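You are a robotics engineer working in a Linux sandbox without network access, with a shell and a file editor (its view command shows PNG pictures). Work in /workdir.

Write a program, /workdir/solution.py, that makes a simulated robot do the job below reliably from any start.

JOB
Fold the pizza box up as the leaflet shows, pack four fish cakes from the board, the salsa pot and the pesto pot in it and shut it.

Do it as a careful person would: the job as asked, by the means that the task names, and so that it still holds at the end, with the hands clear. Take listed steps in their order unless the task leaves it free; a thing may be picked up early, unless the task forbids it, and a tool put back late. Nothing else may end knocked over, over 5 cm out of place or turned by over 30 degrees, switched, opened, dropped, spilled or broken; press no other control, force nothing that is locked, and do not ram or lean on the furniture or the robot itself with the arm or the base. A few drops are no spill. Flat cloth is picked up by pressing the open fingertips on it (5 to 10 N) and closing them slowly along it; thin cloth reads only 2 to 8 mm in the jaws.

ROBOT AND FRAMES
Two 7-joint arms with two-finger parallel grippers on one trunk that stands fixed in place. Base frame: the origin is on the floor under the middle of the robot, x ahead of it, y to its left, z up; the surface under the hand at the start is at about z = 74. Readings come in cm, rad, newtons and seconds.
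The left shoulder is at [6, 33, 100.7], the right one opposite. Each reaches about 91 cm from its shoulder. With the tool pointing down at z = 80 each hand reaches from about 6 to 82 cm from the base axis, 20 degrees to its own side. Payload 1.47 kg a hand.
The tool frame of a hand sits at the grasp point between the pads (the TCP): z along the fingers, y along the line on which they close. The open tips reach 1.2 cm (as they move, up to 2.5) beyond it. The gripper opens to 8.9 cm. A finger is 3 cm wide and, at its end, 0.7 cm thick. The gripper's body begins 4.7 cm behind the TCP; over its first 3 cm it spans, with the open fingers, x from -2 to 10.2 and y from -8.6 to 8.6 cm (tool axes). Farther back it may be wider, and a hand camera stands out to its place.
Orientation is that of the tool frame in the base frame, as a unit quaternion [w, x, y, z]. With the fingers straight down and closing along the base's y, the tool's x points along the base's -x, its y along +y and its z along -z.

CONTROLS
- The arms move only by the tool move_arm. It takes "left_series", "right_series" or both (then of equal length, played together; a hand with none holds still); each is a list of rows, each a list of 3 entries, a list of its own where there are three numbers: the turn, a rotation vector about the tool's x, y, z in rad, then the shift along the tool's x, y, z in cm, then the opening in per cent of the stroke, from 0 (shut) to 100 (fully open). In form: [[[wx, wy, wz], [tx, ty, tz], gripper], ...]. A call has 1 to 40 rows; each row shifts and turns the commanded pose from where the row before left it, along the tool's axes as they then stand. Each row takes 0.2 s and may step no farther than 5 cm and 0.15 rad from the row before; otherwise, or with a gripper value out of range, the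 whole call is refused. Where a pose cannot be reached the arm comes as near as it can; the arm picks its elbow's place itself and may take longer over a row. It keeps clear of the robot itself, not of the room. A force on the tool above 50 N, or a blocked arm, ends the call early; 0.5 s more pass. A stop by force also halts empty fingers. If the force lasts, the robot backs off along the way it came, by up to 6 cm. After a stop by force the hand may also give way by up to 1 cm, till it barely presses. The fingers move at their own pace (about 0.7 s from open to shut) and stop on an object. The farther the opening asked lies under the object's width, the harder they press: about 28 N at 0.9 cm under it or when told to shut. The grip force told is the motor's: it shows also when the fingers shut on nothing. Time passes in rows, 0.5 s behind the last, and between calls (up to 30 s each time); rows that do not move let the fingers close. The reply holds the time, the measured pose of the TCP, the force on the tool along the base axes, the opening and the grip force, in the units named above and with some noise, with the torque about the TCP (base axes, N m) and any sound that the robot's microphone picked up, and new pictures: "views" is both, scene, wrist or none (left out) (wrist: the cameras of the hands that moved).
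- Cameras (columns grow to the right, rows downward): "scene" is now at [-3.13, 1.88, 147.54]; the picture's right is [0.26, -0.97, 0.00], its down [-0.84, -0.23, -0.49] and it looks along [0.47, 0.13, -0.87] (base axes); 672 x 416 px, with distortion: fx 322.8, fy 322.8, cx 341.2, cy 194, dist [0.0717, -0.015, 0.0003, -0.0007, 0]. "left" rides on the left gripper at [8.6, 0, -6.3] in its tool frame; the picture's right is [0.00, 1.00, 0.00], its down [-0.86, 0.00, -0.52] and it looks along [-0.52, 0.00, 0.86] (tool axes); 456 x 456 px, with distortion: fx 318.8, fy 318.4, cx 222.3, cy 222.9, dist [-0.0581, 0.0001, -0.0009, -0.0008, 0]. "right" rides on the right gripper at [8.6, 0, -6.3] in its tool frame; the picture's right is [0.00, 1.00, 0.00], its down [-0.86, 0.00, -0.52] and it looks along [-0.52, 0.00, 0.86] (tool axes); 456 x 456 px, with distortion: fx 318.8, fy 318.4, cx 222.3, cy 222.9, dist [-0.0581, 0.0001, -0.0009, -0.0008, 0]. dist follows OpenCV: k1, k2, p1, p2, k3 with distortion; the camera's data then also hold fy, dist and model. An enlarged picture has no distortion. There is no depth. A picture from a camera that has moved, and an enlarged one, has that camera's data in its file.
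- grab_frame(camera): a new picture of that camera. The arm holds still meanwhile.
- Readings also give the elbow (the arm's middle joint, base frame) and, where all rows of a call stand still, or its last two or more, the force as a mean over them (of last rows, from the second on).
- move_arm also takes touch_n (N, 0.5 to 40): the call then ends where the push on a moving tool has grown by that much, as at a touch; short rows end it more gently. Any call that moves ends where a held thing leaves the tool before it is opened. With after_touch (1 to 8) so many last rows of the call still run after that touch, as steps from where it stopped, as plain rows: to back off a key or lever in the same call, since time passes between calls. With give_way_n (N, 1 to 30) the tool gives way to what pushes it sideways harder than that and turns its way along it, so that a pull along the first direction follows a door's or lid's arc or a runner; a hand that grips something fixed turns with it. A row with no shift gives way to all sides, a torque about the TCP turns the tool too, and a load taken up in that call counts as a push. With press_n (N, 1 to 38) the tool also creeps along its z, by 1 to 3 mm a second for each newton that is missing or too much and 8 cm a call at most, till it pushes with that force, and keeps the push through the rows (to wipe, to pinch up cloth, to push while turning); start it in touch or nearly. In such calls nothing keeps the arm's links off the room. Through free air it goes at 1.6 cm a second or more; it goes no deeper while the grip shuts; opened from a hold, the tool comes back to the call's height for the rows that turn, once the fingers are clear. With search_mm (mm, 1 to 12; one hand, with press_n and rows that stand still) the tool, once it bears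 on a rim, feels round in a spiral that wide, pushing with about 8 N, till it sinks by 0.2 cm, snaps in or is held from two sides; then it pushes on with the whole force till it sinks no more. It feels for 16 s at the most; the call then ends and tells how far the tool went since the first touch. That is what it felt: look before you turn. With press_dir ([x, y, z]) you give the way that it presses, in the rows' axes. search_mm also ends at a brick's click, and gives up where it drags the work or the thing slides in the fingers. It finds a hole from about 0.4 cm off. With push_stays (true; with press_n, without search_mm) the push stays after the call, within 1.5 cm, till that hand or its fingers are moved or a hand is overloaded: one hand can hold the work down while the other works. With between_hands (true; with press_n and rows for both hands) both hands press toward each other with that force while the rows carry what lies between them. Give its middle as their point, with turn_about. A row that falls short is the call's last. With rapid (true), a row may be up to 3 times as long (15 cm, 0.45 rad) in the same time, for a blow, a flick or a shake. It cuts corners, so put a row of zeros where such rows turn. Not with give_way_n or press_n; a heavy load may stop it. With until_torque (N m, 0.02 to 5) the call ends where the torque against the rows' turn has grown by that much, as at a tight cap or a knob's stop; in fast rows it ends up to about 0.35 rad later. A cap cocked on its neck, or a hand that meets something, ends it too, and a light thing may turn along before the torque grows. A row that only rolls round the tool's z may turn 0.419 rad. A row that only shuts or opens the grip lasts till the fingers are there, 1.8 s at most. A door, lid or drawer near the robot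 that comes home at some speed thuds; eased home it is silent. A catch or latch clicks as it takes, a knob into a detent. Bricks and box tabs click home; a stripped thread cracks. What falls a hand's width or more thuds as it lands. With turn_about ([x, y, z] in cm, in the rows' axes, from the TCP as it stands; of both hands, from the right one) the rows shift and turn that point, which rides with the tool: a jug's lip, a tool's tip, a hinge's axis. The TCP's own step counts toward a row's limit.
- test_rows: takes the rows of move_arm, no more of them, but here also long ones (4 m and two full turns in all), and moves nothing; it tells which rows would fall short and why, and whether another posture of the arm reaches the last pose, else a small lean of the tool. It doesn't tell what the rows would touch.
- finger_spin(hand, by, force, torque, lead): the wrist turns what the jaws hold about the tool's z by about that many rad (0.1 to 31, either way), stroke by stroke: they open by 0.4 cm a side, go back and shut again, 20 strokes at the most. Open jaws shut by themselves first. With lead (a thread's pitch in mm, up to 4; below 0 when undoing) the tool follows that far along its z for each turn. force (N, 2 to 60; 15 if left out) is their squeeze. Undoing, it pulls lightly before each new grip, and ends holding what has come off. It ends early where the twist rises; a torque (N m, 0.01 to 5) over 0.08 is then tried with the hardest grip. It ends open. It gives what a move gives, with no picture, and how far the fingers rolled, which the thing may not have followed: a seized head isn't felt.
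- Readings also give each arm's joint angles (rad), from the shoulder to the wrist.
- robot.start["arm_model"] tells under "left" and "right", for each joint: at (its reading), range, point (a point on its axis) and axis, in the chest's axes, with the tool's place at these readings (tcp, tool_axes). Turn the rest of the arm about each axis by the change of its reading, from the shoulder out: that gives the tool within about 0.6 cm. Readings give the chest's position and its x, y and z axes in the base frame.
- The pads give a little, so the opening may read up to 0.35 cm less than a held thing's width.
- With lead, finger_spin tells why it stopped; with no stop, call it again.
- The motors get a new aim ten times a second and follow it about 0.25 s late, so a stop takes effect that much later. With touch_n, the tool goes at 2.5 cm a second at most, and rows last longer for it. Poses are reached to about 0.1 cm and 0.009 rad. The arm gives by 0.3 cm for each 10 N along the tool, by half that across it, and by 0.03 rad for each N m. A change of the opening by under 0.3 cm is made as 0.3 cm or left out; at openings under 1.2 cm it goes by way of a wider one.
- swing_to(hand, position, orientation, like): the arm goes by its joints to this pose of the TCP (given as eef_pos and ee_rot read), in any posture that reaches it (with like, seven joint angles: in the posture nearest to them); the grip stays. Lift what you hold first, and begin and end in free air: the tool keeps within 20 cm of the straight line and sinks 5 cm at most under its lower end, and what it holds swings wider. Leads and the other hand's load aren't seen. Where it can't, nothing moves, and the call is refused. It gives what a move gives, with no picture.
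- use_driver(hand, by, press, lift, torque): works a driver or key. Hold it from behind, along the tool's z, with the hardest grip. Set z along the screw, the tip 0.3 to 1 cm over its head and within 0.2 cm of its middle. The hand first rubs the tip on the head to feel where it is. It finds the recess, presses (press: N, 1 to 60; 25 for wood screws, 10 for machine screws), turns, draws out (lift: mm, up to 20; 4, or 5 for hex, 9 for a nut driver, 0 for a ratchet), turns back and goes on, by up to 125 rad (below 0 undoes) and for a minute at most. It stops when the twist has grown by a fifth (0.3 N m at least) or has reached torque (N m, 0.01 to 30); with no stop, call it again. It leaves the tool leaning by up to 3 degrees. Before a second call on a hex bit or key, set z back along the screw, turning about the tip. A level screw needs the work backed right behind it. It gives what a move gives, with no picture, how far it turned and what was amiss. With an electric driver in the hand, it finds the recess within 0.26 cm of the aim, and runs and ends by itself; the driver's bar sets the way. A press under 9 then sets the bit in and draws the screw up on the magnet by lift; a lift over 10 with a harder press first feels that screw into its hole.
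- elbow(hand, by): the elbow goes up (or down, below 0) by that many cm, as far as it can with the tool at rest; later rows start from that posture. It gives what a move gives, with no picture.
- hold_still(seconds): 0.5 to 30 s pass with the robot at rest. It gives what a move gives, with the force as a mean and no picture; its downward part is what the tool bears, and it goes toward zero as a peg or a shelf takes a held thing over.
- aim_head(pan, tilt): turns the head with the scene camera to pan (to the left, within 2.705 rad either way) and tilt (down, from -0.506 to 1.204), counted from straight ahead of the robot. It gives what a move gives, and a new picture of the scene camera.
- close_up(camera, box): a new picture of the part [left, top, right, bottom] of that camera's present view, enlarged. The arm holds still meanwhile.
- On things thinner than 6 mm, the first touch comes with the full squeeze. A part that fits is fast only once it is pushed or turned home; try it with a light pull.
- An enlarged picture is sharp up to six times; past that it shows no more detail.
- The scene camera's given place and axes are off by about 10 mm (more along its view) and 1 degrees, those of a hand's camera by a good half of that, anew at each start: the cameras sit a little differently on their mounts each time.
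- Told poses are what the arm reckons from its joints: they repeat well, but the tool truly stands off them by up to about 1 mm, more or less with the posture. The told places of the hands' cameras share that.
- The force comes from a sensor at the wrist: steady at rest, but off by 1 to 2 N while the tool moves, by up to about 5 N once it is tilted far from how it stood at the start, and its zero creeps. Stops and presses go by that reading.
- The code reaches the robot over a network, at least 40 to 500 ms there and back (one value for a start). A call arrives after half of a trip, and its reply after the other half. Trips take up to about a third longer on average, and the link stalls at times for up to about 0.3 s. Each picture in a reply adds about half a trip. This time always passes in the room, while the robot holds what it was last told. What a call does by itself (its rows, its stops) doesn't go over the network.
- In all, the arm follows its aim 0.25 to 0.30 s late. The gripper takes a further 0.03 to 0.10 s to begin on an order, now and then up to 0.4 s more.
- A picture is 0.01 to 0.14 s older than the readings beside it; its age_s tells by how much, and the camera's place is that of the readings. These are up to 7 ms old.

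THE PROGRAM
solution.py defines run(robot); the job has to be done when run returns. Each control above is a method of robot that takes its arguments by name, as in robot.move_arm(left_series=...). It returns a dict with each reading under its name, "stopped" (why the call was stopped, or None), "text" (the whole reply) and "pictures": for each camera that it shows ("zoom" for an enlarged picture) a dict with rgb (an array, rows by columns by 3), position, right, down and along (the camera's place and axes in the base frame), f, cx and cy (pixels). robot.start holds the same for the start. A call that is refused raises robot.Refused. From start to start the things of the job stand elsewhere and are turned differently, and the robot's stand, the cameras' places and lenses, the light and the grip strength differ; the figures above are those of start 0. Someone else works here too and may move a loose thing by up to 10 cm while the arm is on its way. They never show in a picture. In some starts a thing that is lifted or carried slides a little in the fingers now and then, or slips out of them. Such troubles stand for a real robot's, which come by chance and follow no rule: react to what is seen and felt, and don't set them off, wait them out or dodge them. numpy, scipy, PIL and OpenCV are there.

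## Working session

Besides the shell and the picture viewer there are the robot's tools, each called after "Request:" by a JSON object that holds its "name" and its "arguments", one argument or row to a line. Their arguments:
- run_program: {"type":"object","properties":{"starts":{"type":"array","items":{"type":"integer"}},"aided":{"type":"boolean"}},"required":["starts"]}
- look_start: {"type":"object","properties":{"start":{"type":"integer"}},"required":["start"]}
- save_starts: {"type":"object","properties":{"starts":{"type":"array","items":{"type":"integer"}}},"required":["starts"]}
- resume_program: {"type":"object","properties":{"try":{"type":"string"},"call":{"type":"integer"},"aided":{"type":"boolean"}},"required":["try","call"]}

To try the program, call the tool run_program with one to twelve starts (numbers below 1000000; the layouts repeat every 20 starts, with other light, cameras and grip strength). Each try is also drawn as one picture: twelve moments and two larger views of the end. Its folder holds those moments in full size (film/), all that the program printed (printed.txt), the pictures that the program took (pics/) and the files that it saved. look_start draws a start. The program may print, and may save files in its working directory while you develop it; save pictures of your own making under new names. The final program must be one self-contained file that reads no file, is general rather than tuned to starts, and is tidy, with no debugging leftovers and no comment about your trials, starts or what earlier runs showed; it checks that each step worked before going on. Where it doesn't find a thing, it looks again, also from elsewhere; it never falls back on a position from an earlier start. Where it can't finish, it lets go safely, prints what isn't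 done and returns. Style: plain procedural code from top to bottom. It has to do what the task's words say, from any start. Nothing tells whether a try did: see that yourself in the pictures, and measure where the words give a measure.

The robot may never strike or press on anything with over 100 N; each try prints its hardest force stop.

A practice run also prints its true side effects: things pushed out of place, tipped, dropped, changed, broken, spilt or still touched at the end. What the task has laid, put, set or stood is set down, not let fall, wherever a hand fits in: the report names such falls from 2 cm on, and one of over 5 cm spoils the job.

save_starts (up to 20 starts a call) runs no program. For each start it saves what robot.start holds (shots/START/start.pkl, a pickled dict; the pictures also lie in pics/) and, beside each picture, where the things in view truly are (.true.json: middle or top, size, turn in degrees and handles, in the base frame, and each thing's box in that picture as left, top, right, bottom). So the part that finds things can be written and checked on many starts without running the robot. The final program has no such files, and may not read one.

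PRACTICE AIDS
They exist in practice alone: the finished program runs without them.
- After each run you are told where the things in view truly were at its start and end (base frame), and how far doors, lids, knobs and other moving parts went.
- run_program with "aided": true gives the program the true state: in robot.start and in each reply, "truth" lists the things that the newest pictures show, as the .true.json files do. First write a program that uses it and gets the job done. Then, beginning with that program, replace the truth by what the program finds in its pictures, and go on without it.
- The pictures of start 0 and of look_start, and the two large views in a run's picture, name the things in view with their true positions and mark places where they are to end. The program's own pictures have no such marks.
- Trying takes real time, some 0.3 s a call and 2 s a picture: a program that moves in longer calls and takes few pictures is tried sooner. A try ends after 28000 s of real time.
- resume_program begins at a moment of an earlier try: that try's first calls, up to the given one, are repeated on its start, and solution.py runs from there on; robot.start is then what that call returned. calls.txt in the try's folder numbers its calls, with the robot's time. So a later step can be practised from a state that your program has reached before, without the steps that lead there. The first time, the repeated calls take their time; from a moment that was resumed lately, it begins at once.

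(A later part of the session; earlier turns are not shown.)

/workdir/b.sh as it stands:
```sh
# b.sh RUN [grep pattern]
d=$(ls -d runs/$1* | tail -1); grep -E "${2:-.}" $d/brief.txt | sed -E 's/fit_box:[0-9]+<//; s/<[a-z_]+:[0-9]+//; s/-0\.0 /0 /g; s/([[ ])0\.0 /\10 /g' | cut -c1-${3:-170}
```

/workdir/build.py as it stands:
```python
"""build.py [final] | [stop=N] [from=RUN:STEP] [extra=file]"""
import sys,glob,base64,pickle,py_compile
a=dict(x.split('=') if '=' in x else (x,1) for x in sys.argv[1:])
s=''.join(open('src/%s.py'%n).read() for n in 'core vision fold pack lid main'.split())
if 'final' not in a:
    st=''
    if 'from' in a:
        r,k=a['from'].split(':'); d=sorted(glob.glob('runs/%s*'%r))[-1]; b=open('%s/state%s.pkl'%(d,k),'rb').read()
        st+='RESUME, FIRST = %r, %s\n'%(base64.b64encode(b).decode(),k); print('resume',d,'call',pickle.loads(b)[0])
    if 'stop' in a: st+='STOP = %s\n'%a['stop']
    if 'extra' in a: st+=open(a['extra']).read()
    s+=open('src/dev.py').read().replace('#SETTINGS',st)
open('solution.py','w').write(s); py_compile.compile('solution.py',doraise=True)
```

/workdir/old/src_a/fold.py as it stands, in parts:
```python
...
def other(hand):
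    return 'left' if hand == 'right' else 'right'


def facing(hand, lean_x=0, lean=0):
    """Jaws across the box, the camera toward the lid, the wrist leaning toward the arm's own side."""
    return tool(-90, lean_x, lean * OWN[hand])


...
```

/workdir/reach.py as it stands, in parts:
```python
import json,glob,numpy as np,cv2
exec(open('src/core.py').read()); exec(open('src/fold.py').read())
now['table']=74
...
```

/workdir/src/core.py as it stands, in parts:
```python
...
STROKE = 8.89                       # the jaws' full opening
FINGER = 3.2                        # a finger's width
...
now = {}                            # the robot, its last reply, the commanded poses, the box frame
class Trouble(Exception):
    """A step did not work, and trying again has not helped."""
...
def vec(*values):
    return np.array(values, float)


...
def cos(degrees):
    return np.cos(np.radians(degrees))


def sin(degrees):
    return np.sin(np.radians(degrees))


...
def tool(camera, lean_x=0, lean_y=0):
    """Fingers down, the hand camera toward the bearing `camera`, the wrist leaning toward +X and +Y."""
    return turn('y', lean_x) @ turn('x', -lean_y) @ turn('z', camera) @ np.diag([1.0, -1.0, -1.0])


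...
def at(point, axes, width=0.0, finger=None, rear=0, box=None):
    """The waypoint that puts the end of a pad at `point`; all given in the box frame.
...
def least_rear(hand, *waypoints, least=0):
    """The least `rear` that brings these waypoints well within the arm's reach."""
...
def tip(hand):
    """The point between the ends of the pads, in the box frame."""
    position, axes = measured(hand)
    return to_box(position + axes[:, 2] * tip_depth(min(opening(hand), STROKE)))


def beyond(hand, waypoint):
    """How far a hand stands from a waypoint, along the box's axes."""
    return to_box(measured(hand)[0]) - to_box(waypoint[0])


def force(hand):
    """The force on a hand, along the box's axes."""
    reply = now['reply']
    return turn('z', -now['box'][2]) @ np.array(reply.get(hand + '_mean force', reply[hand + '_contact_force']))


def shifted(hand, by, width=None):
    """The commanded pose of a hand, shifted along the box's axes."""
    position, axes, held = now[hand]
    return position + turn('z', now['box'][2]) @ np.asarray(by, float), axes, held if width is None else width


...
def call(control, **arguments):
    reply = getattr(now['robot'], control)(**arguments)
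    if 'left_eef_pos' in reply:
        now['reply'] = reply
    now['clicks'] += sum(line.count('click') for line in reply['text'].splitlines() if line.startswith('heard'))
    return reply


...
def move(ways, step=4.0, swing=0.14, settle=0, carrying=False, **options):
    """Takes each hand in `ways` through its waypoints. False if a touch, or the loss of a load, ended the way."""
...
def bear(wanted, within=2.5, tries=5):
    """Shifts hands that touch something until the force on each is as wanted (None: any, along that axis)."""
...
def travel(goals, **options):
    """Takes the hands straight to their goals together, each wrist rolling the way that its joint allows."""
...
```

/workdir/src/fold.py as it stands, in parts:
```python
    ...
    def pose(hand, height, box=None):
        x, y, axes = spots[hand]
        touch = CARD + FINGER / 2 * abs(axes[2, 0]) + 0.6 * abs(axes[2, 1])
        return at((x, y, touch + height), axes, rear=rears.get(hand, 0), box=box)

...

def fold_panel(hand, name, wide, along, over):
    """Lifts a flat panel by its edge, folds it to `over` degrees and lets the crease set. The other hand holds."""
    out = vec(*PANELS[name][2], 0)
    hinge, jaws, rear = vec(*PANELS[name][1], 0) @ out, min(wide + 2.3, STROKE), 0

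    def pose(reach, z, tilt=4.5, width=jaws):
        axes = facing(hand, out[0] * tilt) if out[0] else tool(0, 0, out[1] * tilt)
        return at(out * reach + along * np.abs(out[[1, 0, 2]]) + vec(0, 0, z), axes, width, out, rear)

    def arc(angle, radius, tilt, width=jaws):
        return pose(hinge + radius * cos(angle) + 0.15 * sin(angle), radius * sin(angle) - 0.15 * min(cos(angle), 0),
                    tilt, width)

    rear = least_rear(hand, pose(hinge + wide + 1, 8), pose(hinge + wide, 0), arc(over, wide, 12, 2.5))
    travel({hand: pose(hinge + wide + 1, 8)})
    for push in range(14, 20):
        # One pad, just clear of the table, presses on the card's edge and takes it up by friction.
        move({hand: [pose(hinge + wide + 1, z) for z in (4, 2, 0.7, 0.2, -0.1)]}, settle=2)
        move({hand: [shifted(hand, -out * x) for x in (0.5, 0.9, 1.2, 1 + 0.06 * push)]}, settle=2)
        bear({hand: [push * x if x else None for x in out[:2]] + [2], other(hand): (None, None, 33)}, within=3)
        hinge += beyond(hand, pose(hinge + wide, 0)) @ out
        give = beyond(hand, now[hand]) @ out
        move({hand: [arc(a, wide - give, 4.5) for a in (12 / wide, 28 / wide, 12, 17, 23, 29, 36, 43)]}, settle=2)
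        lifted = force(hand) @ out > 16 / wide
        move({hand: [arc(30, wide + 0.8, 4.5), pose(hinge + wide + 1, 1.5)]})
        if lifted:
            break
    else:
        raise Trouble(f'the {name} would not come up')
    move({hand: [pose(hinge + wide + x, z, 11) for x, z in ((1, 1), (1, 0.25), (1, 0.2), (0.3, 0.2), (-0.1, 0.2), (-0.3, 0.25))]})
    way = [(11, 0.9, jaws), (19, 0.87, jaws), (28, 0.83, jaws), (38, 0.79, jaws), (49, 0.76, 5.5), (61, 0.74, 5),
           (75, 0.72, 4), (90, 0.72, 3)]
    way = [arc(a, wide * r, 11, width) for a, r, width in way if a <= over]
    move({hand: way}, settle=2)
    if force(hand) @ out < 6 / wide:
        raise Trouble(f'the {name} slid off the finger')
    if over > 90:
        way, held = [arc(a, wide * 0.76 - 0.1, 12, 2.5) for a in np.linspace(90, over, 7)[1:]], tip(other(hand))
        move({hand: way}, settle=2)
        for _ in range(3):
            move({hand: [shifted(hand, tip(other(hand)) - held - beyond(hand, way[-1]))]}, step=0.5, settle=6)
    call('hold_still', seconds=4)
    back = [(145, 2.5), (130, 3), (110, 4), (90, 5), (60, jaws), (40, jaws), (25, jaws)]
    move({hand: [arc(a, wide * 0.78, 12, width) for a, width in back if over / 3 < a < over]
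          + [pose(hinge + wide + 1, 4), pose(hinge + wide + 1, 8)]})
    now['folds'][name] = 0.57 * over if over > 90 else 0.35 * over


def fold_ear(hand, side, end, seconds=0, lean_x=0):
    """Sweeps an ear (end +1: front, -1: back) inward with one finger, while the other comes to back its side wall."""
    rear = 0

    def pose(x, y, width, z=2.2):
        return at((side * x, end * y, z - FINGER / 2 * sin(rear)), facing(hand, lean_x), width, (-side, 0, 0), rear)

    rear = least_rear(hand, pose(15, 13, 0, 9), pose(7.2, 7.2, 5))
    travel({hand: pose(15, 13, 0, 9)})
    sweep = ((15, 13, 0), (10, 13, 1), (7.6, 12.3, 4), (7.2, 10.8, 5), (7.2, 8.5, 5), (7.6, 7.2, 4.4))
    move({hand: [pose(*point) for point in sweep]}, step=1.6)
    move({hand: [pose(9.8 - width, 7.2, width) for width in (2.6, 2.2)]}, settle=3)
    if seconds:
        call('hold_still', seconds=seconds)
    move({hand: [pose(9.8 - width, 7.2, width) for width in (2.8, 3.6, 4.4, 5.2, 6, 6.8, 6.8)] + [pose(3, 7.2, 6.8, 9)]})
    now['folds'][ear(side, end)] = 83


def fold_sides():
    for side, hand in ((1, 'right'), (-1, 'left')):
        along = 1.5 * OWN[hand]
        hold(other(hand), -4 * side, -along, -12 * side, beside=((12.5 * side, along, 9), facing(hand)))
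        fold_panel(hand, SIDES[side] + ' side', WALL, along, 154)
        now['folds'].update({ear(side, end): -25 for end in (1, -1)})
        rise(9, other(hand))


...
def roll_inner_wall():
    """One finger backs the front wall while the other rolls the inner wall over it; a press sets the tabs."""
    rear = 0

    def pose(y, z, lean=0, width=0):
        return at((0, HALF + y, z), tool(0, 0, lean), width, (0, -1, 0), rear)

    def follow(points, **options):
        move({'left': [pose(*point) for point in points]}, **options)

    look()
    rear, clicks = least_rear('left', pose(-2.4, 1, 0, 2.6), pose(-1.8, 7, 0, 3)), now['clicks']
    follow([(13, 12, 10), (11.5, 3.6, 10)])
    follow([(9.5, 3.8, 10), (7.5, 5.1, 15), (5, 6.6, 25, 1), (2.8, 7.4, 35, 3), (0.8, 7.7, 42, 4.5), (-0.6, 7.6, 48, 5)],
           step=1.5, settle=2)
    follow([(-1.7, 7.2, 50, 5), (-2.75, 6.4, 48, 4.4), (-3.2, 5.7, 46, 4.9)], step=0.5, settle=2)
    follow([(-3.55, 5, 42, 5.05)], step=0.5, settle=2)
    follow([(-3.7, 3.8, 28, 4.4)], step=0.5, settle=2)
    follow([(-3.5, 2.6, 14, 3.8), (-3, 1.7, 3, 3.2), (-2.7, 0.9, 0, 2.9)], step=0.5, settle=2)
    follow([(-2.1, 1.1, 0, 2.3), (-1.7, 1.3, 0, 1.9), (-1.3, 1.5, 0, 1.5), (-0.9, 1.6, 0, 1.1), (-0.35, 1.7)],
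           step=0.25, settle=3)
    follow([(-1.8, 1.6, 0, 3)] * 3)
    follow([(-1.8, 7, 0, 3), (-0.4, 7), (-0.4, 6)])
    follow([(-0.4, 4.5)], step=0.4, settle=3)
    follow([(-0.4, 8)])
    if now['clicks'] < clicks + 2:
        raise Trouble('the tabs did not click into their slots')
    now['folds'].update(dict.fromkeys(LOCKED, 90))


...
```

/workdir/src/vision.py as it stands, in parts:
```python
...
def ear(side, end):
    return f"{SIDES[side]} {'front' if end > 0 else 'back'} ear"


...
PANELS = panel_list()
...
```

Request:
{"name": "resume_program", "arguments": {
  "try": "056_start0",
  "call": 20,
  "aided": true
}}

```text
start 0: the program ran to its end; ended at 138 s after 56 calls; force stops 1, the hardest at 50 N; side effects: none; picture: runs/061_start0/film.png
truly, at the start (base frame, cm): pizza box middle [36.3, -8.8, 74.1], turned -178.0 degrees; fish cake middle [44.7, 29.6, 76.2], turned 169.0 degrees; pizza box inside top [36.3, -9.0, 74.3], turned -178.0 degrees; fish cake middle [34.0, 35.1, 76.2], turned 19.0 degrees; fish cake middle [36.8, 26.9, 76.2], turned 119.0 degrees; fish cake middle [41.9, 37.8, 76.2], turned 69.0 degrees; salsa pot middle [39.7, 18.4, 76.5], turned -161.0 degrees; pesto pot middle [47.6, 21.1, 76.5], turned -141.0 degrees; pizza box left front ear middle [47.8, 3.9, 74.1], turned to -0.0 degrees (shut 90.0, open 0.0); pizza box left side middle [48.3, -8.4, 74.1], turned to 0.0 degrees (shut 90.0, open 0.0); pizza box front wall middle [35.8, 3.2, 74.1], turned to -0.0 degrees (shut 90.0, open 0.0); pizza box wall top middle [35.7, 6.0, 74.1], turned to -0.0 degrees (shut 90.0, open 0.0); pizza box inner wall middle [35.6, 8.7, 74.1], turned to 0.0 degrees (shut 90.0, open 0.0); pizza box left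 back ear middle [48.8, -20.4, 74.1], turned to 0.0 degrees (shut 90.0, open 0.0); pizza box back wall middle [36.8, -20.9, 74.1], turned to -0.0 degrees (shut 90.0, open 0.0); board middle [40.8, 28.1, 74.6], turned -161.0 degrees
truly, at the end (base frame, cm): pizza box middle [38.9, -14.0, 74.2], turned 171.0 degrees; fish cake middle [44.7, 29.6, 76.2], turned 169.0 degrees; pizza box inside top [38.8, -14.1, 74.3], turned 171.0 degrees; fish cake middle [34.0, 35.1, 76.2], turned 19.0 degrees; fish cake middle [36.8, 26.9, 76.2], turned 119.0 degrees; fish cake middle [41.9, 37.8, 76.2], turned 69.0 degrees; salsa pot middle [39.7, 18.4, 76.5], turned -161.0 degrees; pesto pot middle [47.6, 21.1, 76.5], turned -141.0 degrees; pizza box right front ear middle [31.7, -0.4, 76.5], turned to 4.4 degrees (shut 90.0, open 0.0); pizza box right side middle [29.5, -12.4, 76.6], turned to 93.0 degrees (shut 90.0, open 0.0); pizza box back wall middle [36.9, -25.9, 74.1], turned to -0.0 degrees (shut 90.0, open 0.0); pizza box right back ear middle [26.0, -23.5, 76.6], turned to -36.0 degrees (shut 90.0, open 0.0); pizza box left side middle [48.2, -15.5, 76.6], turned to 93.7 degrees (shut 90.0, open 0.0); pizza box left back ear middle [48.1, -27.0, 76.7], turned to -39.4 degrees (shut 90.0, open 0.0); pizza box front wall middle [40.8, -2.1, 74.2], turned to 0.1 degrees (shut 90.0, open 0.0); pizza box wall top middle [41.3, 0.6, 74.2], turned to -0.2 degrees (shut 90.0, open 0.0)
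truly, parts that move: pizza box left front ear turns from 90 (shut) to 0 (open) degrees: -0 at the start, -70.8 to -0 on the way, -39.4 at the end; pizza box left side turns from 90 (shut) to 0 (open) degrees: 0 at the start, 0 to 158.4 on the way, 93.7 at the end; pizza box front wall turns from 90 (shut) to 0 (open) degrees: -0 at the start, -0 to 0.2 on the way, 0.1 at the end; pizza box wall top turns from 90 (shut) to 0 (open) degrees: -0 at the start, -0.2 to 0.1 on the way, -0.2 at the end; pizza box inner wall turns from 90 (shut) to 0 (open) degrees: 0 at the start, 0 to 0 on the way, 0 at the end; pizza box left back ear turns from 90 (shut) to 0 (open) degrees: 0 at the start, -70.8 to 0 on the way, -39.4 at the end; pizza box back wall turns from 90 (shut) to 0 (open) degrees: -0 at the start, -0 to -0 on the way, -0 at the end; pizza box lid flap turns from 90 (shut) to 0 (open) degrees: 0.1 at the start, 0.1 to 0.1 on the way, 0.1 at the end
  ! 71 fold_ear:774<fold_front_ears:793 stopped in row 13 (right hand): the force on the tool passed its limit at 50 N (the readings are from after the stop); the commanded pose is now the m
FAILED at 71 fold_front_ears box[1.56 -0.61 -5.34] lbe=-39 lfe=-39 ls=94 rbe=-36 rfe=5 rs=105
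Stopped: stopped in row 13 (right hand): the force on the tool passed its limit at 50 N (the readings are from after the stop); the commanded pose is now the measured one. Not done: fold the front ears in; fold the front wall up; roll the inner wall into its slots; fold the back ears in; fold the back wall up; fold the wings and the flap in; pack the box; shut the box
t138 76 lbe=-39 lfe=-39 ls=94 rbe=-36 rfe=4 rs=93
```

```bash
cd /workdir && sh b.sh 061 . 200 | sed -n 12,66p
```

```text
31 t56 fold_panel:738 R[9.6 -1.7 3.3] F[9.3 -1.0 0.9] w7.3 g5.0 ls=37
32 t57 fold_panel:740 R[11.7 -1.6 1.8] F[0 -0.2 0.2] w7.1 g0.1 ls=14
33 t59 fold_panel:745 R[10.5 -1.6 0.9] F[1.5 0.5 0.2] w7.1 g0.5 
34 t62 fold_panel:749 R[8.4 -1.6 3.9] F[5.5 0.6 1.3] w3.1 g2.4 ls=85
35 t64 fold_panel:754 R[5.7 -1.6 2.6] F[5.6 -1.9 11.3] w2.6 g2.3 lbe=-11 lfe=-11 ls=140
36 t66 fold_panel:756 R[5.3 -1.6 2.2] F[8.1 -4.4 16.3] w2.6 g2.6 lbe=-35 lfe=-35 ls=149
37 t68 fold_panel:756 R[4.9 -1.6 1.8] F[7.8 -3.6 12.1] w2.6 g3.4 lbe=-70 lfe=-70 ls=158
38 t70 fold_panel:756 R[4.9 -1.6 1.8] F[6.2 -4.8 9.6] w2.6 g2.6 
39 t75 fold_panel:757 L[-4.3 1.5 0.7] F[-2.5 2.9 31.5] w0.0 g21.9 R[4.9 -1.6 1.8] F[6.1 -4.7 9.6] w2.6 g2.0 
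40 t77 fold_panel:759 R[11.8 -1.5 8.3] F[0.4 -0.1 0.2] w7.2 g0.0 lbe=-39 lfe=-39 ls=94
41 t78 rise:263 L[-4.8 2.3 6.9] F[0.3 -0.1 -0.1] w0.0 g18.8 
42 t80 press_down:652 L[-12.6 1.6 8.9] F[0 0.0 -0.2] w0.0 g19.0 R[4.1 -1.5 8.9] F[0 0.3 -0.1] w0.0 g22.8 
   fit 43 look:536 [37.2 -13.2 -0.6] share 0.95/133 box[0.13 0.02 -0.43] fs=88(0/0) ffe=-25(0/0) fbe=-25(0/0)
44 t83 press_down:656 R[4.1 -1.6 0.7] F[-5.7 -1.3 17.3] w0.0 g21.8 
45 t84 bear:215 R[4.1 -1.6 0.7] F[-5.3 -0.1 28.4] w0.0 g21.7 
46 t86 bear:215 R[4.1 -1.5 0.7] F[-0.4 0.9 27.9] w0.0 g22.0 
   fit 47 look:536 [37.2 -13.2 -0.5] share 0.84/134 box[0.11 0.01 -0.46] fs=88(0/0) ffe=-25(0/0) fbe=-25(0/0)
48 t87 fold_panel:730 L[-12.0 1.6 8.2] F[-0.3 -0.2 -0.2] w7.1 g0.0 
49 t89 fold_panel:733 L[-12.0 1.5 0.3] F[-1.2 2.6 6.0] w7.2 g2.1 
50 t91 fold_panel:734 L[-10.7 1.4 0.3] F[-7.7 0.7 5.6] w7.3 g5.3 
51 t92 bear:215 L[-10.6 1.4 0.3] F[-10.6 0.6 4.9] w7.3 g6.3 R[4.1 -1.6 0.7] F[-1.5 -1.1 32.5] w0.0 g21.7 
52 t94 bear:215 L[-10.5 1.5 0.3] F[-12.3 0.7 2.5] w7.3 g6.5 R[4.2 -1.6 0.7] F[0.2 -0.8 31.6] w0.0 g22.1 
53 t96 fold_panel:738 L[-9.6 1.6 2.6] F[-13.5 2.3 1.0] w7.3 g7.6 rs=29
54 t97 fold_panel:740 L[-11.5 1.6 1.7] F[-0.4 -0.1 -0.2] w7.1 g0.1 rs=9
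55 t99 fold_panel:745 L[-10.3 1.6 0.8] F[-1.9 0 -0.1] w7.2 g1.2 
56 t102 fold_panel:749 L[-8.3 1.3 3.8] F[-5.8 -1.9 0.1] w3.1 g2.4 rs=81
57 t104 fold_panel:754 L[-5.2 1.3 2.6] F[-7.8 4.1 13.9] w2.6 g2.9 rbe=-16 rfe=-16 rs=142
58 t106 fold_panel:756 L[-4.8 1.3 2.1] F[-9.0 2.7 16.9] w2.6 g2.4 rbe=-50 rfe=-50 rs=153
59 t109 fold_panel:756 L[-4.7 1.3 1.9] F[-4.9 -4.1 9.8] w2.6 g1.7 rbe=-65 rfe=-65 rs=157
60 t111 fold_panel:756 L[-4.7 1.4 1.9] F[-3.7 -5.5 7.3] w2.5 g1.4 
61 t116 fold_panel:757 L[-4.7 1.4 1.9] F[-3.7 -5.3 7.4] w2.5 g1.5 R[4.4 -1.5 0.7] F[2.7 0 30.1] w0.0 g22.1 
62 t118 fold_panel:759 L[-11.5 1.6 8.2] F[0.2 0.1 0.1] w7.1 g0.1 rbe=-36 rfe=-36 rs=93
63 t119 rise:263 R[3.4 -1.6 7.5] F[-0.4 -0.3 0.0] w0.0 g23.0 
== done 1 t119 [37.2 -13.2 -0.5] box[0.01 0.01 -1.46] lbe=-39 lfe=-39 ls=94 rbe=-36 rfe=-36 rs=93
== step 2 fold_front_ears call 63
64 t121 press_down:652 L[-14.0 14.1 10.0] F[-0.3 -0.1 -0.2] w0.0 g22.6 R[0.1 -5.5 8.7] F[0 0.1 0.0] w0.0 g23.0 
   fit 65 look:536 [37.1 -13.3 -1.7] share 0.99/106 box[0.08 0.06 -0.34] fs=95(11/11) ffe=-25(0/0) fbe=-25(0/0) ns=93(26/26) nfe=-25(0/0) nbe=-35(12/13)
66 t124 press_down:656 R[0.2 -5.5 0.7] F[-7.0 -1.2 21.5] w0.0 g22.5 
67 t125 bear:215 R[0.2 -5.5 0.7] F[-3.4 -1.0 26.5] w0.0 g22.2 
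68 t126 bear:215 R[0.2 -5.5 0.7] F[-1.6 0.7 32.1] w0.0 g22.3 
   fit 69 look:536 [37.2 -13.2 -1.7] share 0.91/94 box[0.04 0.05 -0.34] fs=95(11/11) ffe=-25(0/0) fbe=-25(0/0) ns=93(26/26) nfe=-25(0/0) nbe=-35(13/13)
70 t128 fold_ear:772 L[-15.0 13.0 9.0] F[-0.2 0.4 -0.2] w0.0 g22.3 
71 t131 fold_ear:774 L[-9.9 8.4 2.2] F[-0.5 0.1 0.5] w4.4 g0.2 rfe=5 rs=105
  ! 71 fold_ear:774 stopped in row 13 (right hand): the force on the tool passed its limit at 50 N (the readings are from after the stop); the commanded pose is now the m
FAILED at 71 fold_front_ears box[1.56 -0.61 -5.34] lbe=-39 lfe=-39 ls=94 rbe=-36 rfe=5 rs=105
eback (most recent call last):
  File "solution.py", line 1182, in wrapped
    try: step()
         ~~~~^^
  File "solution.py", line 793, in fold_front_ears
    fold_ear('left', -1, 1)
    ~~~~~~~~^^^^^^^^^^^^^^^
  File "solution.py", line 774, in fold_ear
    move({hand: [pose(*point) for point in sweep]}, step=1.6)
    ~~~~^^^^^^^^^^^^^^^^^^^^^^^^^^^^^^^^^^^^^^^^^^^^^^^^^^^^^
```

```bash
cd /workdir && python3 - <<'E'
s=open('src/fold.py').read()
s=s.replace("WALL, along, 154)","WALL, along, 146)").replace("ear(side, end): -25","ear(side, end): -14")
s=s.replace("""    def pose(x, y, width, z=2.2):
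        return at((side * x, end * y, z - FINGER / 2 * sin(rear)), facing(hand, lean_x), width, (-side, 0, 0), rear)
""","""    def pose(x, y, width, z=0.9):
        return at((side * x, end * y, z), facing(hand, lean_x), width, (-side, 0, 0), rear)
""")
s=s.replace("""    sweep = ((15, 13, 0), (10, 13, 1),""","""    sweep = ((15, 13, 0, 2), (14.5, 13, 0), (10, 13, 1),""")
s=s.replace("for _ in range(3):\n            move({hand: [shifted(hand, tip(other","for _ in range(2):\n            move({hand: [shifted(hand, tip(other")
open('src/fold.py','w').write(s)
E
python3 build.py from=056:1
```

```text
resume runs/056_start0 call 20
```

Request:
{"name": "resume_program", "arguments": {
  "try": "056_start0",
  "call": 20,
  "aided": true
}}

```text
start 0: the program ran to its end; ended at 303 s after 134 calls; force stops 0; side effects: none; picture: runs/062_start0/film.png
truly, at the start (base frame, cm): pizza box middle [36.3, -8.8, 74.1], turned -178.0 degrees; fish cake middle [44.7, 29.6, 76.2], turned 169.0 degrees; pizza box inside top [36.3, -9.0, 74.3], turned -178.0 degrees; fish cake middle [34.0, 35.1, 76.2], turned 19.0 degrees; fish cake middle [36.8, 26.9, 76.2], turned 119.0 degrees; fish cake middle [41.9, 37.8, 76.2], turned 69.0 degrees; salsa pot middle [39.7, 18.4, 76.5], turned -161.0 degrees; pesto pot middle [47.6, 21.1, 76.5], turned -141.0 degrees; pizza box left front ear middle [47.8, 3.9, 74.1], turned to -0.0 degrees (shut 90.0, open 0.0); pizza box left side middle [48.3, -8.4, 74.1], turned to 0.0 degrees (shut 90.0, open 0.0); pizza box front wall middle [35.8, 3.2, 74.1], turned to -0.0 degrees (shut 90.0, open 0.0); pizza box wall top middle [35.7, 6.0, 74.1], turned to -0.0 degrees (shut 90.0, open 0.0); pizza box inner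 wall middle [35.6, 8.7, 74.1], turned to 0.0 degrees (shut 90.0, open 0.0); pizza box left back ear middle [48.8, -20.4, 74.1], turned to 0.0 degrees (shut 90.0, open 0.0); pizza box back wall middle [36.8, -20.9, 74.1], turned to -0.0 degrees (shut 90.0, open 0.0); board middle [40.8, 28.1, 74.6], turned -161.0 degrees
truly, at the end (base frame, cm): pizza box middle [37.4, -7.8, 79.7], turned 180.0 degrees; fish cake middle [44.7, 29.6, 76.2], turned 169.0 degrees; pizza box inside top [37.4, -8.0, 79.7], turned 180.0 degrees; fish cake middle [34.0, 35.1, 76.2], turned 19.0 degrees; fish cake middle [36.8, 26.9, 76.2], turned 119.0 degrees; fish cake middle [41.9, 37.8, 76.2], turned 69.0 degrees; salsa pot middle [39.7, 18.4, 76.5], turned -161.0 degrees; pesto pot middle [47.6, 21.1, 76.5], turned -141.0 degrees; pizza box lid middle [37.2, -29.7, 74.2], turned to -0.8 degrees (shut 90.0, open 0.0); pizza box right lid wing middle [26.1, -29.9, 74.4], turned to 5.4 degrees (shut 90.0, open 0.0); pizza box left lid wing middle [48.3, -30.1, 74.2], turned to 0.1 degrees (shut 90.0, open 0.0); pizza box lid flap middle [37.1, -40.8, 74.2], turned to 0.1 degrees (shut 90.0, open 0.0); pizza box left back ear middle [44.3, -17.0, 76.3], turned to 87.5 degrees (shut 90.0, open 0.0); pizza box right back ear middle [30.4, -16.7, 76.3], turned to 91.0 degrees (shut 90.0, open 0.0); pizza box back wall middle [37.3, -18.1, 74.2], turned to 35.4 degrees (shut 90.0, open 0.0); pizza box right side middle [27.8, -9.1, 81.6], turned to 91.6 degrees (shut 90.0, open 0.0)
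truly, parts that move: pizza box left front ear turns from 90 (shut) to 0 (open) degrees: -0 at the start, -27.9 to 151.8 on the way, 89.6 at the end; pizza box left side turns from 90 (shut) to 0 (open) degrees: 0 at the start, 0 to 146.7 on the way, 89 at the end; pizza box front wall turns from 90 (shut) to 0 (open) degrees: -0 at the start, -0 to 91.3 on the way, 89.5 at the end; pizza box wall top turns from 90 (shut) to 0 (open) degrees: -0 at the start, -0 to 96.3 on the way, 82.2 at the end; pizza box inner wall turns from 90 (shut) to 0 (open) degrees: 0 at the start, -1.6 to 109.5 on the way, 96.9 at the end; pizza box left back ear turns from 90 (shut) to 0 (open) degrees: 0 at the start, -27.9 to 152 on the way, 87.5 at the end; pizza box back wall turns from 90 (shut) to 0 (open) degrees: -0 at the start, -0 to 36.1 on the way, 35.4 at the end; pizza box lid flap turns from 90 (shut) to 0 (open) degrees: 0.1 at the start, 0.1 to 0.1 on the way, 0.1 at the end
FAILED at 149 fold_wings_and_flap box[0.35 -1.85 0.23] tilt36 bw=36 fw=90 iw=97 lbe=88 lfe=90 ls=89 rbe=91 rfe=90 rlw=5 rs=92 wt=82
Stopped: the near wing slid off the finger. Not done: fold the wings and the flap in; pack the box; shut the box
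t302 154 bw=35 fw=90 iw=97 lbe=88 lfe=90 ls=89 rbe=91 rfe=90 rlw=5 rs=92 wt=82
```

```bash
cd /workdir && sh b.sh 062 . 190 | sed -n '16,20p;36,175p' | grep -v bear:215
```

```text
35 t63 fold_panel:749 R[8.5 -1.5 3.9] F[5.2 0.6 -0.0] w3.1 g2.5 ls=86
36 t65 fold_panel:754 R[5.8 -1.5 2.8] F[4.1 -1.3 8.1] w2.6 g1.7 lbe=-4 lfe=-4 ls=137
37 t68 fold_panel:756 R[5.6 -1.5 2.6] F[5.9 -0.7 11.2] w2.6 g2.0 lbe=-17 lfe=-17 ls=143
38 t70 fold_panel:756 R[5.4 -1.5 2.4] F[6.8 -0.6 12.3] w2.6 g2.8 lbe=-26 lfe=-26 ls=146
39 t74 fold_panel:757 L[-4.2 1.4 0.7] F[-2.8 2.8 33.0] w0.0 g22.2 R[5.4 -1.5 2.4] F[6.6 -0.4 11.1] w2.6 g2.7 lbe=-28 lfe=-28
55 t99 fold_panel:745 L[-10.3 1.6 0.9] F[-0.1 0.2 0.0] w7.1 g0.0 
56 t102 fold_panel:749 L[-8.3 1.4 3.9] F[-5.6 0.6 1.9] w3.1 g2.5 rs=79
57 t104 fold_panel:754 L[-5.3 1.3 2.8] F[-4.1 1.4 8.1] w2.6 g1.2 rbe=-4 rfe=-4 rs=137
58 t106 fold_panel:756 L[-5.1 1.4 2.6] F[-4.9 1.1 10.9] w2.6 g1.4 rbe=-16 rfe=-16 rs=142
59 t108 fold_panel:756 L[-5.1 1.3 2.5] F[-5.2 0 11.5] w2.6 g2.0 rbe=-19 rfe=-19
60 t113 fold_panel:757 L[-5.1 1.3 2.5] F[-4.9 -0.6 10.6] w2.6 g1.7 R[4.5 -1.7 0.7] F[2.4 0 32.2] w0.0 g22.0 rbe=-22 rfe=-22 rs=144
61 t115 fold_panel:759 L[-11.6 1.6 8.2] F[0 0.0 0.0] w7.2 g0.2 rbe=-8 rfe=-8 rs=85
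62 t116 rise:263 R[3.5 -1.7 7.4] F[0 0.0 -0.2] w0.0 g22.3 
== done 1 t116 [37.3 -13.1 -0.5] box[0.02 -0.13 -0.47] lbe=-12 lfe=-12 ls=86 rbe=-8 rfe=-8 rs=85
== step 2 fold_front_ears call 62
63 t118 press_down:652 L[-14.0 14.1 9.9] F[-0.4 0.1 -0.2] w0.0 g21.3 R[0 -5.5 8.7] F[-0.1 -0.1 0.1] w0.0 g22.9 
   fit 64 look:536 [37.2 -13.2 -1.6] share 1.00/98 box[0.08 0.03 0.61] fs=87(12/12) ffe=-14(0/0) fbe=-14(0/0) ns=89(26/26) nfe=-14(0/0) nbe=-8(9/9)
65 t120 press_down:656 R[0.1 -5.5 0.7] F[-8.1 -0.9 23.8] w0.0 g21.5 
   fit 68 look:536 [37.3 -13.2 -1.6] share 0.92/90 box[0.03 0.03 0.61] fs=87(11/11) ffe=-14(0/0) fbe=-14(0/0) ns=86(26/26) nfe=-14(0/0) nbe=-8(9/9)
69 t124 fold_ear:772 L[-15.1 13.1 8.9] F[-0.2 0 0.1] w0.0 g21.9 
70 t128 fold_ear:774 L[-9.9 7.3 0.8] F[0.4 0.9 -0.3] w4.4 g0.0 rfe=153
71 t129 fold_ear:775 L[-8.8 7.2 0.8] F[-0.4 0.7 -0.3] w2.2 g0.1 rs=88
72 t132 fold_ear:778 L[-6.6 7.2 8.9] F[-0.4 0.2 -0.2] w6.8 g0.1 rfe=83 rs=85
73 t134 fold_ear:772 L[15.0 12.9 8.9] F[-0.2 -0.2 -0.3] w0.0 g22.7 
74 t137 fold_ear:774 L[9.7 7.2 0.9] F[-0.7 0.8 0.0] w4.4 g0.0 lfe=150
75 t139 fold_ear:775 L[8.6 7.2 0.8] F[2.8 -0.3 -1.0] w2.3 g2.2 lfe=152 ls=90
76 t142 fold_ear:778 L[6.3 7.2 9.0] F[-0.6 -0.1 -0.3] w6.8 g0.1 lfe=84 ls=87
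== done 2 t142 [37.3 -13.2 -1.6] box[0.03 0.03 0.61] lbe=-12 lfe=84 ls=87 rbe=-8 rfe=83 rs=85
== step 3 fold_front_wall call 76
   fit 77 look:536 [37.2 -13.2 -1.3] share 0.95/165 box[0.12 0.02 0.28] fs=87(15/15) ffe=88(2/3) fbe=-14(0/0) ns=104(26/26) nfe=83(0/0) nbe=-11(8/8)
78 t146 fold_panel:730 L[-0.1 16.2 8.3] F[0.1 -0.1 0.3] w8.9 g0.1 
79 t148 fold_panel:733 L[0 16.2 0.4] F[-0.9 1.8 4.8] w8.9 g0.5 
80 t150 fold_panel:734 L[0.1 15.3 0.3] F[-0.2 15.2 8.3] w8.9 g0.3 
82 t154 fold_panel:738 L[-0.1 12.1 6.5] F[-0.3 0 -0.2] w8.9 g0.1 iw=-2 wt=5
83 t155 fold_panel:740 L[0 16.3 1.8] F[-0.4 0.3 0.1] w8.9 g0.2 
84 t157 fold_panel:733 L[0 16.2 0.4] F[-1.5 1.1 5.4] w8.9 g0.2 
85 t159 fold_panel:734 L[0.1 15.2 0.3] F[-0.5 14.4 8.4] w8.9 g0.5 
87 t163 fold_panel:738 L[0 12.3 6.4] F[1.1 4.5 0.9] w8.9 g0.1 fw=21 iw=14 wt=28
88 t164 fold_panel:740 L[-0.1 16.2 1.8] F[-0.4 0.2 0.2] w8.9 g0.0 fw=4 iw=-0 wt=9
89 t166 fold_panel:745 L[0 14.9 1.0] F[0.1 1.0 -0.1] w8.9 g0.5 
90 t168 fold_panel:749 L[0 11.1 6.9] F[-0.3 4.1 1.9] w5.1 g2.1 fw=39 iw=10 wt=40
91 t173 fold_panel:757 L[0 11.1 6.9] F[-0.9 4.3 2.2] w5.1 g2.0 R[0.1 -5.6 0.7] F[-1.3 -2.1 32.2] w0.0 g22.1 
92 t175 fold_panel:759 L[0 16.2 8.3] F[-0.4 0.1 0.0] w8.9 g0.0 fw=19 iw=1 wt=20
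== done 3 t175 [37.2 -13.2 -1.3] box[0.03 -0.08 0.28] fw=19 lbe=-12 lfe=84 ls=87 rbe=-8 rfe=83 rs=85 wt=20
== step 4 roll_inner_wall call 92
   fit 93 look:536 [37.1 -13.3 -1.0] share 0.91/154 box[0.11 -0.00 -0.02] fs=86(23/23) ffe=83(0/0) fbe=-14(0/0) ns=132(26/26) nfe=83(0/0) nbe=-24(7/7) fw=32(3/6)
94 t177 roll_inner_wall:814 L[0 21.2 3.5] F[0.2 0.3 -0.1] w0.0 g22.1 
95 t180 roll_inner_wall:815 L[-0.1 10.7 5.7] F[-0.4 1.4 1.8] w5.0 g0.7 fw=83 iw=5 lfe=89 ls=85 rfe=88 rs=83 wt=32
96 t183 roll_inner_wall:817 L[-0.1 8.2 4.2] F[-1.4 4.1 7.4] w5.0 g2.8 fw=91 iw=14 lfe=103 rfe=99 wt=61
97 t185 roll_inner_wall:818 L[-0.1 7.9 3.7] F[-2.6 3.5 9.9] w5.3 g4.1 iw=30 lfe=100
98 t187 roll_inner_wall:819 L[-0.1 7.8 2.9] F[0 2.0 5.1] w4.4 g1.9 iw=48 lfe=94 rfe=94 rs=86 wt=65
99 t189 roll_inner_wall:820 L[-0.1 8.3 1.0] F[0 0.9 4.5] w3.0 g2.4 fw=89 iw=55 lfe=91 rfe=91 rs=90 wt=96
100 t192 roll_inner_wall:821 L[-0.1 9.3 1.3] F[0.4 -0.6 -6.3] w0.9 g22.5 iw=110 ls=90 wt=71
101 t194 roll_inner_wall:823 L[-0.1 9.4 1.5] F[-0.1 0.3 -0.1] w3.0 g0.1 iw=104 wt=74
102 t196 roll_inner_wall:824 L[-0.1 9.2 5.9] F[0 0.1 0.0] w0.0 g21.1 
103 t198 roll_inner_wall:825 L[-0.1 9.1 5.1] F[-4.4 4.3 15.1] w0.0 g22.5 iw=97 wt=82
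  ! 103 roll_inner_wall:825 heard: click, click
104 t199 roll_inner_wall:826 L[-0.1 9.3 7.9] F[-0.3 0.2 -0.3] w0.0 g20.3 
== done 4 t199 [37.1 -13.3 -1.0] box[0.11 -0.00 -0.02] fw=89 iw=97 lbe=-12 lfe=90 ls=89 rbe=-8 rfe=90 rs=89 wt=82
== step 5 fold_back_ears call 104
   fit 105 look:536 [37.2 -13.3 -1.1] share 0.89/108 box[0.03 0.02 0.06] fbe=-14(0/0) nbe=-8(8/8)
106 t200 fold_back_ears:843 L[-0.1 9.3 8.9] F[0 0.4 -0.2] w4.0 g0.0 
107 t202 fold_back_ears:844 L[-0.1 9.2 2.1] F[-0.2 0.4 0.1] w1.8 g0.2 
108 t204 fold_back_ears:845 L[-0.1 9.4 2.1] F[-1.6 2.9 1.1] w1.0 g27.9 
109 t205 rise:263 R[-0.7 -5.3 7.6] F[0 -0.3 -0.1] w0.0 g22.5 
110 t208 fold_back_ears:849 L[-0.5 16.5 2.1] F[-0.1 0.3 0.2] w1.0 g27.9 
   fit 111 look:536 [37.0 -6.1 -0.6] share 0.99/141 box[0.03 0.02 -0.36] fbe=-12(15/15) nbe=-8(8/8)
112 t210 fold_ear:772 R[15.0 -13.0 8.9] F[-0.1 -0.4 -0.2] w0.0 g22.6 
113 t215 fold_ear:774 R[9.9 -7.3 0.8] F[-0.8 -0.7 -0.2] w4.4 g0.4 lbe=152
114 t217 fold_ear:775 R[8.8 -7.2 0.8] F[-0.3 -1.2 0.0] w2.2 g0.3 
115 t220 fold_ear:777 L[-0.1 9.4 2.1] F[0 0.8 -0.1] w1.0 g28.2 R[8.8 -7.2 0.8] F[-0.1 -1.2 0.1] w2.2 g0.2 
116 t223 fold_ear:778 R[6.5 -7.2 8.9] F[0.3 -0.7 0.1] w6.8 g0.0 lbe=88
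117 t225 fold_ear:772 R[-14.9 -12.9 8.9] F[-0.4 -0.4 -0.4] w0.0 g23.2 
118 t229 fold_ear:774 R[-9.7 -7.2 1.3] F[0.4 -0.5 0.0] w4.4 g0.6 rbe=151
119 t230 fold_ear:775 R[-8.7 -7.2 1.1] F[-3.3 -1.4 4.0] w2.3 g2.7 rbe=159
120 t234 fold_ear:777 L[0 9.6 2.1] F[2.5 2.0 -0.1] w1.0 g27.4 R[-8.7 -7.2 1.1] F[-3.1 -1.4 3.8] w2.3 g2.7 
121 t237 fold_ear:778 R[-6.3 -7.2 9.6] F[-0.1 -1.1 0.4] w6.8 g0.2 rbe=92
== done 5 t237 [37.0 -6.1 -0.6] box[0.03 0.12 0.64] fw=90 iw=98 lbe=88 lfe=90 ls=89 rbe=92 rfe=90 rs=92 wt=82
== step 6 fold_back_wall call 121
122 t239 press_down:652 R[2.5 -24.1 8.9] F[-0.3 -0.9 -0.2] w0.0 g22.2 
   fit 123 look:536 [37.0 -6.1 -0.4] share 0.99/152 box[-0.01 0.00 0.36] fbe=88(4/4) nbe=83(0/0)
124 t241 press_down:656 R[2.6 -24.0 0.7] F[-5.2 -0.5 17.6] w0.0 g23.3 
   fit 126 look:536 [37.0 -6.1 -0.4] share 0.99/142 box[0.01 0.09 0.36] fbe=88(4/4) nbe=83(0/0)
127 t244 fold_back_wall:949 L[-0.2 9.4 2.2] F[0.1 0.3 -0.1] w4.0 g0.1 
128 t246 rise:263 L[-0.2 9.3 9.9] F[-0.4 0.4 0.0] w4.0 g0.1 
   fit 129 look:536 [37.0 -6.1 -0.3] share 1.00/148 box[0.01 0.10 0.34] fbe=89(4/4) nbe=83(0/0)
130 t248 fold_back_wall:953 L[-0.1 13.2 9.9] F[0.2 0.5 -0.1] w0.0 g19.6 
131 t250 fold_back_wall:954 L[-0.1 10.8 3.5] F[-0.1 0.5 -0.6] w0.0 g19.4 
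132 t252 fold_back_wall:955 L[-0.1 10.2 3.5] F[-1.8 4.0 1.3] w0.0 g20.0 
134 t260 fold_back_wall:959 L[-0.2 -13.2 19.7] F[1.5 0.8 2.7] w0.0 g19.9 
135 t265 fold_back_wall:960 L[-0.2 -13.2 19.7] F[1.6 0.9 2.8] w0.0 g19.0 R[2.6 -24.0 0.7] F[-3.8 0.4 28.1] w0.0 g22.1 
136 t269 fold_back_wall:961 L[-0.1 3.7 14.9] F[-1.2 2.3 1.5] w0.0 g19.7 
137 t272 fold_back_wall:962 L[-0.1 6.9 17.5] F[0.1 0.4 -0.3] w0.0 g19.7 
138 t273 fold_back_wall:964 L[-0.1 7.0 20.5] F[0 0.1 0.0] w0.0 g20.0 
== done 6 t273 [37.0 -6.1 -0.3] box[0.02 -1.80 0.34] tilt36 fw=90 iw=97 lbe=88 lfe=90 ls=89 rbe=92 rfe=90 rs=92 wt=82
== step 7 fold_wings_and_flap call 138
139 t277 fold_wings_and_flap:987 L[-10.2 -6.1 18.9] F[0.3 0.5 -0.2] w4.0 g0.0 bw=36
   fit 140 look:536 [37.0 -6.1 -0.2] share 0.97/91 box[0.05 -1.85 0.23] tilt36 fbe=83(0/0) nbe=83(0/0) f=37(0/0)
141 t280 fold_panel:730 L[-11.3 -24.0 8.1] F[-0.2 0.6 -0.5] w6.3 g0.0 
142 t282 fold_panel:733 L[-11.3 -24.1 0.3] F[-0.5 1.3 3.3] w6.3 g1.1 
143 t284 fold_panel:734 L[-9.9 -24.1 0.3] F[-5.3 1.7 3.7] w6.4 g3.3 
  ! hands 0.7 apart in call 146 fold_panel:738
146 t289 fold_panel:738 L[-9.3 -24.1 1.6] F[-13.2 1.9 -1.7] w6.5 g6.6 rlw=20
147 t290 fold_panel:740 L[-10.9 -24.0 1.8] F[-0.5 0.4 0.2] w6.3 g0.1 rlw=4
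148 t292 fold_panel:745 L[-9.7 -24.0 0.8] F[-1.4 0 0.5] w6.3 g0.9 
149 t295 fold_panel:749 L[-7.7 -24.1 3.1] F[-0.2 0.2 -0.1] w3.0 g0.0 rlw=5
FAILED at 149 fold_wings_and_flap box[0.35 -1.85 0.23] tilt36 bw=36 fw=90 iw=97 lbe=88 lfe=90 ls=89 rbe=91 rfe=90 rlw=5 rs=92 wt=82
Traceback (most recent call last):
  File "solution.py", line 1182, in wrapped
    try: step()
         ~~~~^^
  File "solution.py", line 989, in fold_wings_and_flap
    fold_panel('left', 'near wing', 3.98, -24, 158)
    ~~~~~~~~~~^^^^^^^^^^^^^^^^^^^^^^^^^^^^^^^^^^^^^
  File "solution.py", line 751, in fold_panel
    raise Trouble(f'the {name} slid off the finger')
<run_path>.Trouble: the near wing slid off the finger
151 t297 let_go:1063 L[-7.8 -24.0 3.2] F[-0.2 0.3 -0.0] w4.2 g0.0 
152 t298 rise:263 L[-7.7 -24.1 18.0] F[-0.1 0.2 0.1] w4.2 g0.1 
153 t301 let_go:1063 R[2.7 -24.1 0.8] F[-1.3 -0.7 2.2] w1.2 g0.1 
154 t302 rise:263 R[2.2 -24.2 16.6] F[-0.7 -1.2 -0.2] w1.2 g0.0 
```

```bash
cd /workdir && python3 - <<'E'
s=open('src/fold.py').read()
a=s.index("def fold_panel("); b=s.index("def fold_ear(")
s=s[:a]+'''def fold_panel(hand, name, wide, along, over):
    """Lifts a flat panel by its edge, folds it to `over` degrees and lets the crease set. The other hand holds."""
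    out = vec(*PANELS[name][2], 0)
    hinge, jaws, rear = vec(*PANELS[name][1], 0) @ out, min(wide + 2.3, STROKE), 0

    def pose(reach, z, tilt=4.5, width=jaws):
        axes = facing(hand, out[0] * tilt) if out[0] else tool(0, 0, out[1] * tilt)
        return at(out * (hinge + reach) + along * np.abs(out[[1, 0, 2]]) + vec(0, 0, z), axes, width, out, rear)

    def arc(angle, radius, width=jaws):
        return pose(radius * cos(angle) + 0.15 * sin(angle), radius * sin(angle) - 0.15 * min(cos(angle), 0), 11, width)

    def loaded(newton_cm):
        return force(hand) @ out > newton_cm / wide

    rear = least_rear(hand, pose(wide + 1, 8), pose(wide, 0), arc(over, wide, 2.5))
    travel({hand: pose(wide + 1, 8)})
    for push in range(14, 20):
        # One pad, just clear of the table, presses on the card's edge and takes it up by friction.
        move({hand: [pose(wide + 1, z) for z in (4, 2, 0.7, 0.2, -0.1)]}, settle=2)
        move({hand: [shifted(hand, -out * x) for x in (0.5, 0.9, 1.2, 1 + 0.06 * push)]}, settle=2)
        bear({hand: [push * x if x else None for x in out[:2]] + [2], other(hand): (None, None, 33)}, within=3)
        hinge += beyond(hand, pose(wide, 0)) @ out
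        reach = wide - beyond(hand, now[hand]) @ out
        move({hand: [pose(reach * cos(a) + 0.15 * sin(a), np.interp(a, (12, 36), (reach, wide - 0.4)) * sin(a))
                     for a in (12 / wide, 28 / wide, 12, 17, 23, 29, 36, 43)]}, settle=2)
        cracked = loaded(16)
        move({hand: [pose(0.87 * wide + 0.8, 0.5 * wide + 0.4), pose(wide + 1, 1.5)]})
        if cracked:
            # The edge now stays a little off the table, and the fingertip gets under it.
            move({hand: [pose(wide + x, z, 11) for x, z in ((1, 1), (1, 0.25), (1, 0.2), (0.3, 0.2), (-0.1, 0.2), (-0.3, 0.25))]
                  + [arc(a, wide * r) for a, r in ((11, 0.9), (19, 0.87), (28, 0.83), (38, 0.79))]}, settle=2)
            if loaded(4):
                break
            move({hand: [arc(38, wide + 1)]})
    else:
        raise Trouble(f'the {name} would not come up')
    way = ((49, 0.76, 5.5), (61, 0.74, 5), (75, 0.72, 4), (90, 0.72, 3))
    move({hand: [arc(a, wide * r, width) for a, r, width in way if a <= over]}, settle=2)
    if not loaded(6):
        raise Trouble(f'the {name} slid off the finger')
    if over > 90:
        way, held = [arc(a, wide * 0.76 - 0.1, 2.5) for a in np.linspace(90, over, 7)[1:]], tip(other(hand))
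        move({hand: way}, settle=2)
        for _ in range(2):
            move({hand: [shifted(hand, tip(other(hand)) - held - beyond(hand, way[-1]))]}, step=0.5, settle=6)
    call('hold_still', seconds=4)
    back = [(130, 3), (110, 4), (90, 5), (60, jaws), (40, jaws), (25, jaws)]
    move({hand: [arc(a, wide * 0.78, width) for a, width in back if over / 3 < a < over] + [pose(wide + 1, 4), pose(wide + 1, 8)]})
    now['folds'][name] = 0.59 * over if over > 90 else 0.35 * over


'''+s[b:]
s=s.replace("""    follow([(-1.7, 7.2, 50, 5), (-2.75, 6.4, 48, 4.4), (-3.2, 5.7, 46, 4.9)], step=0.5, settle=2)
    follow([(-3.55, 5, 42, 5.05)], step=0.5, settle=2)
    follow([(-3.7, 3.8, 28, 4.4)], step=0.5, settle=2)
    follow([(-3.5, 2.6, 14, 3.8), (-3, 1.7, 3, 3.2), (-2.7, 0.9, 0, 2.9)], step=0.5, settle=2)
""","""    follow([(-1.7, 7.2, 50, 5), (-2.75, 6.4, 48, 4.4), (-3.2, 5.7, 46, 4.9), (-3.55, 5, 42, 5.05)], step=0.5, settle=2)
    follow([(-3.7, 3.8, 28, 4.4), (-3.5, 2.6, 14, 3.8), (-3, 1.7, 3, 3.2), (-2.7, 0.9, 0, 2.9)], step=0.5, settle=2)
""")
open('src/fold.py','w').write(s)
E
python3 build.py from=062:7
```

```text
resume runs/062_start0 call 138
```

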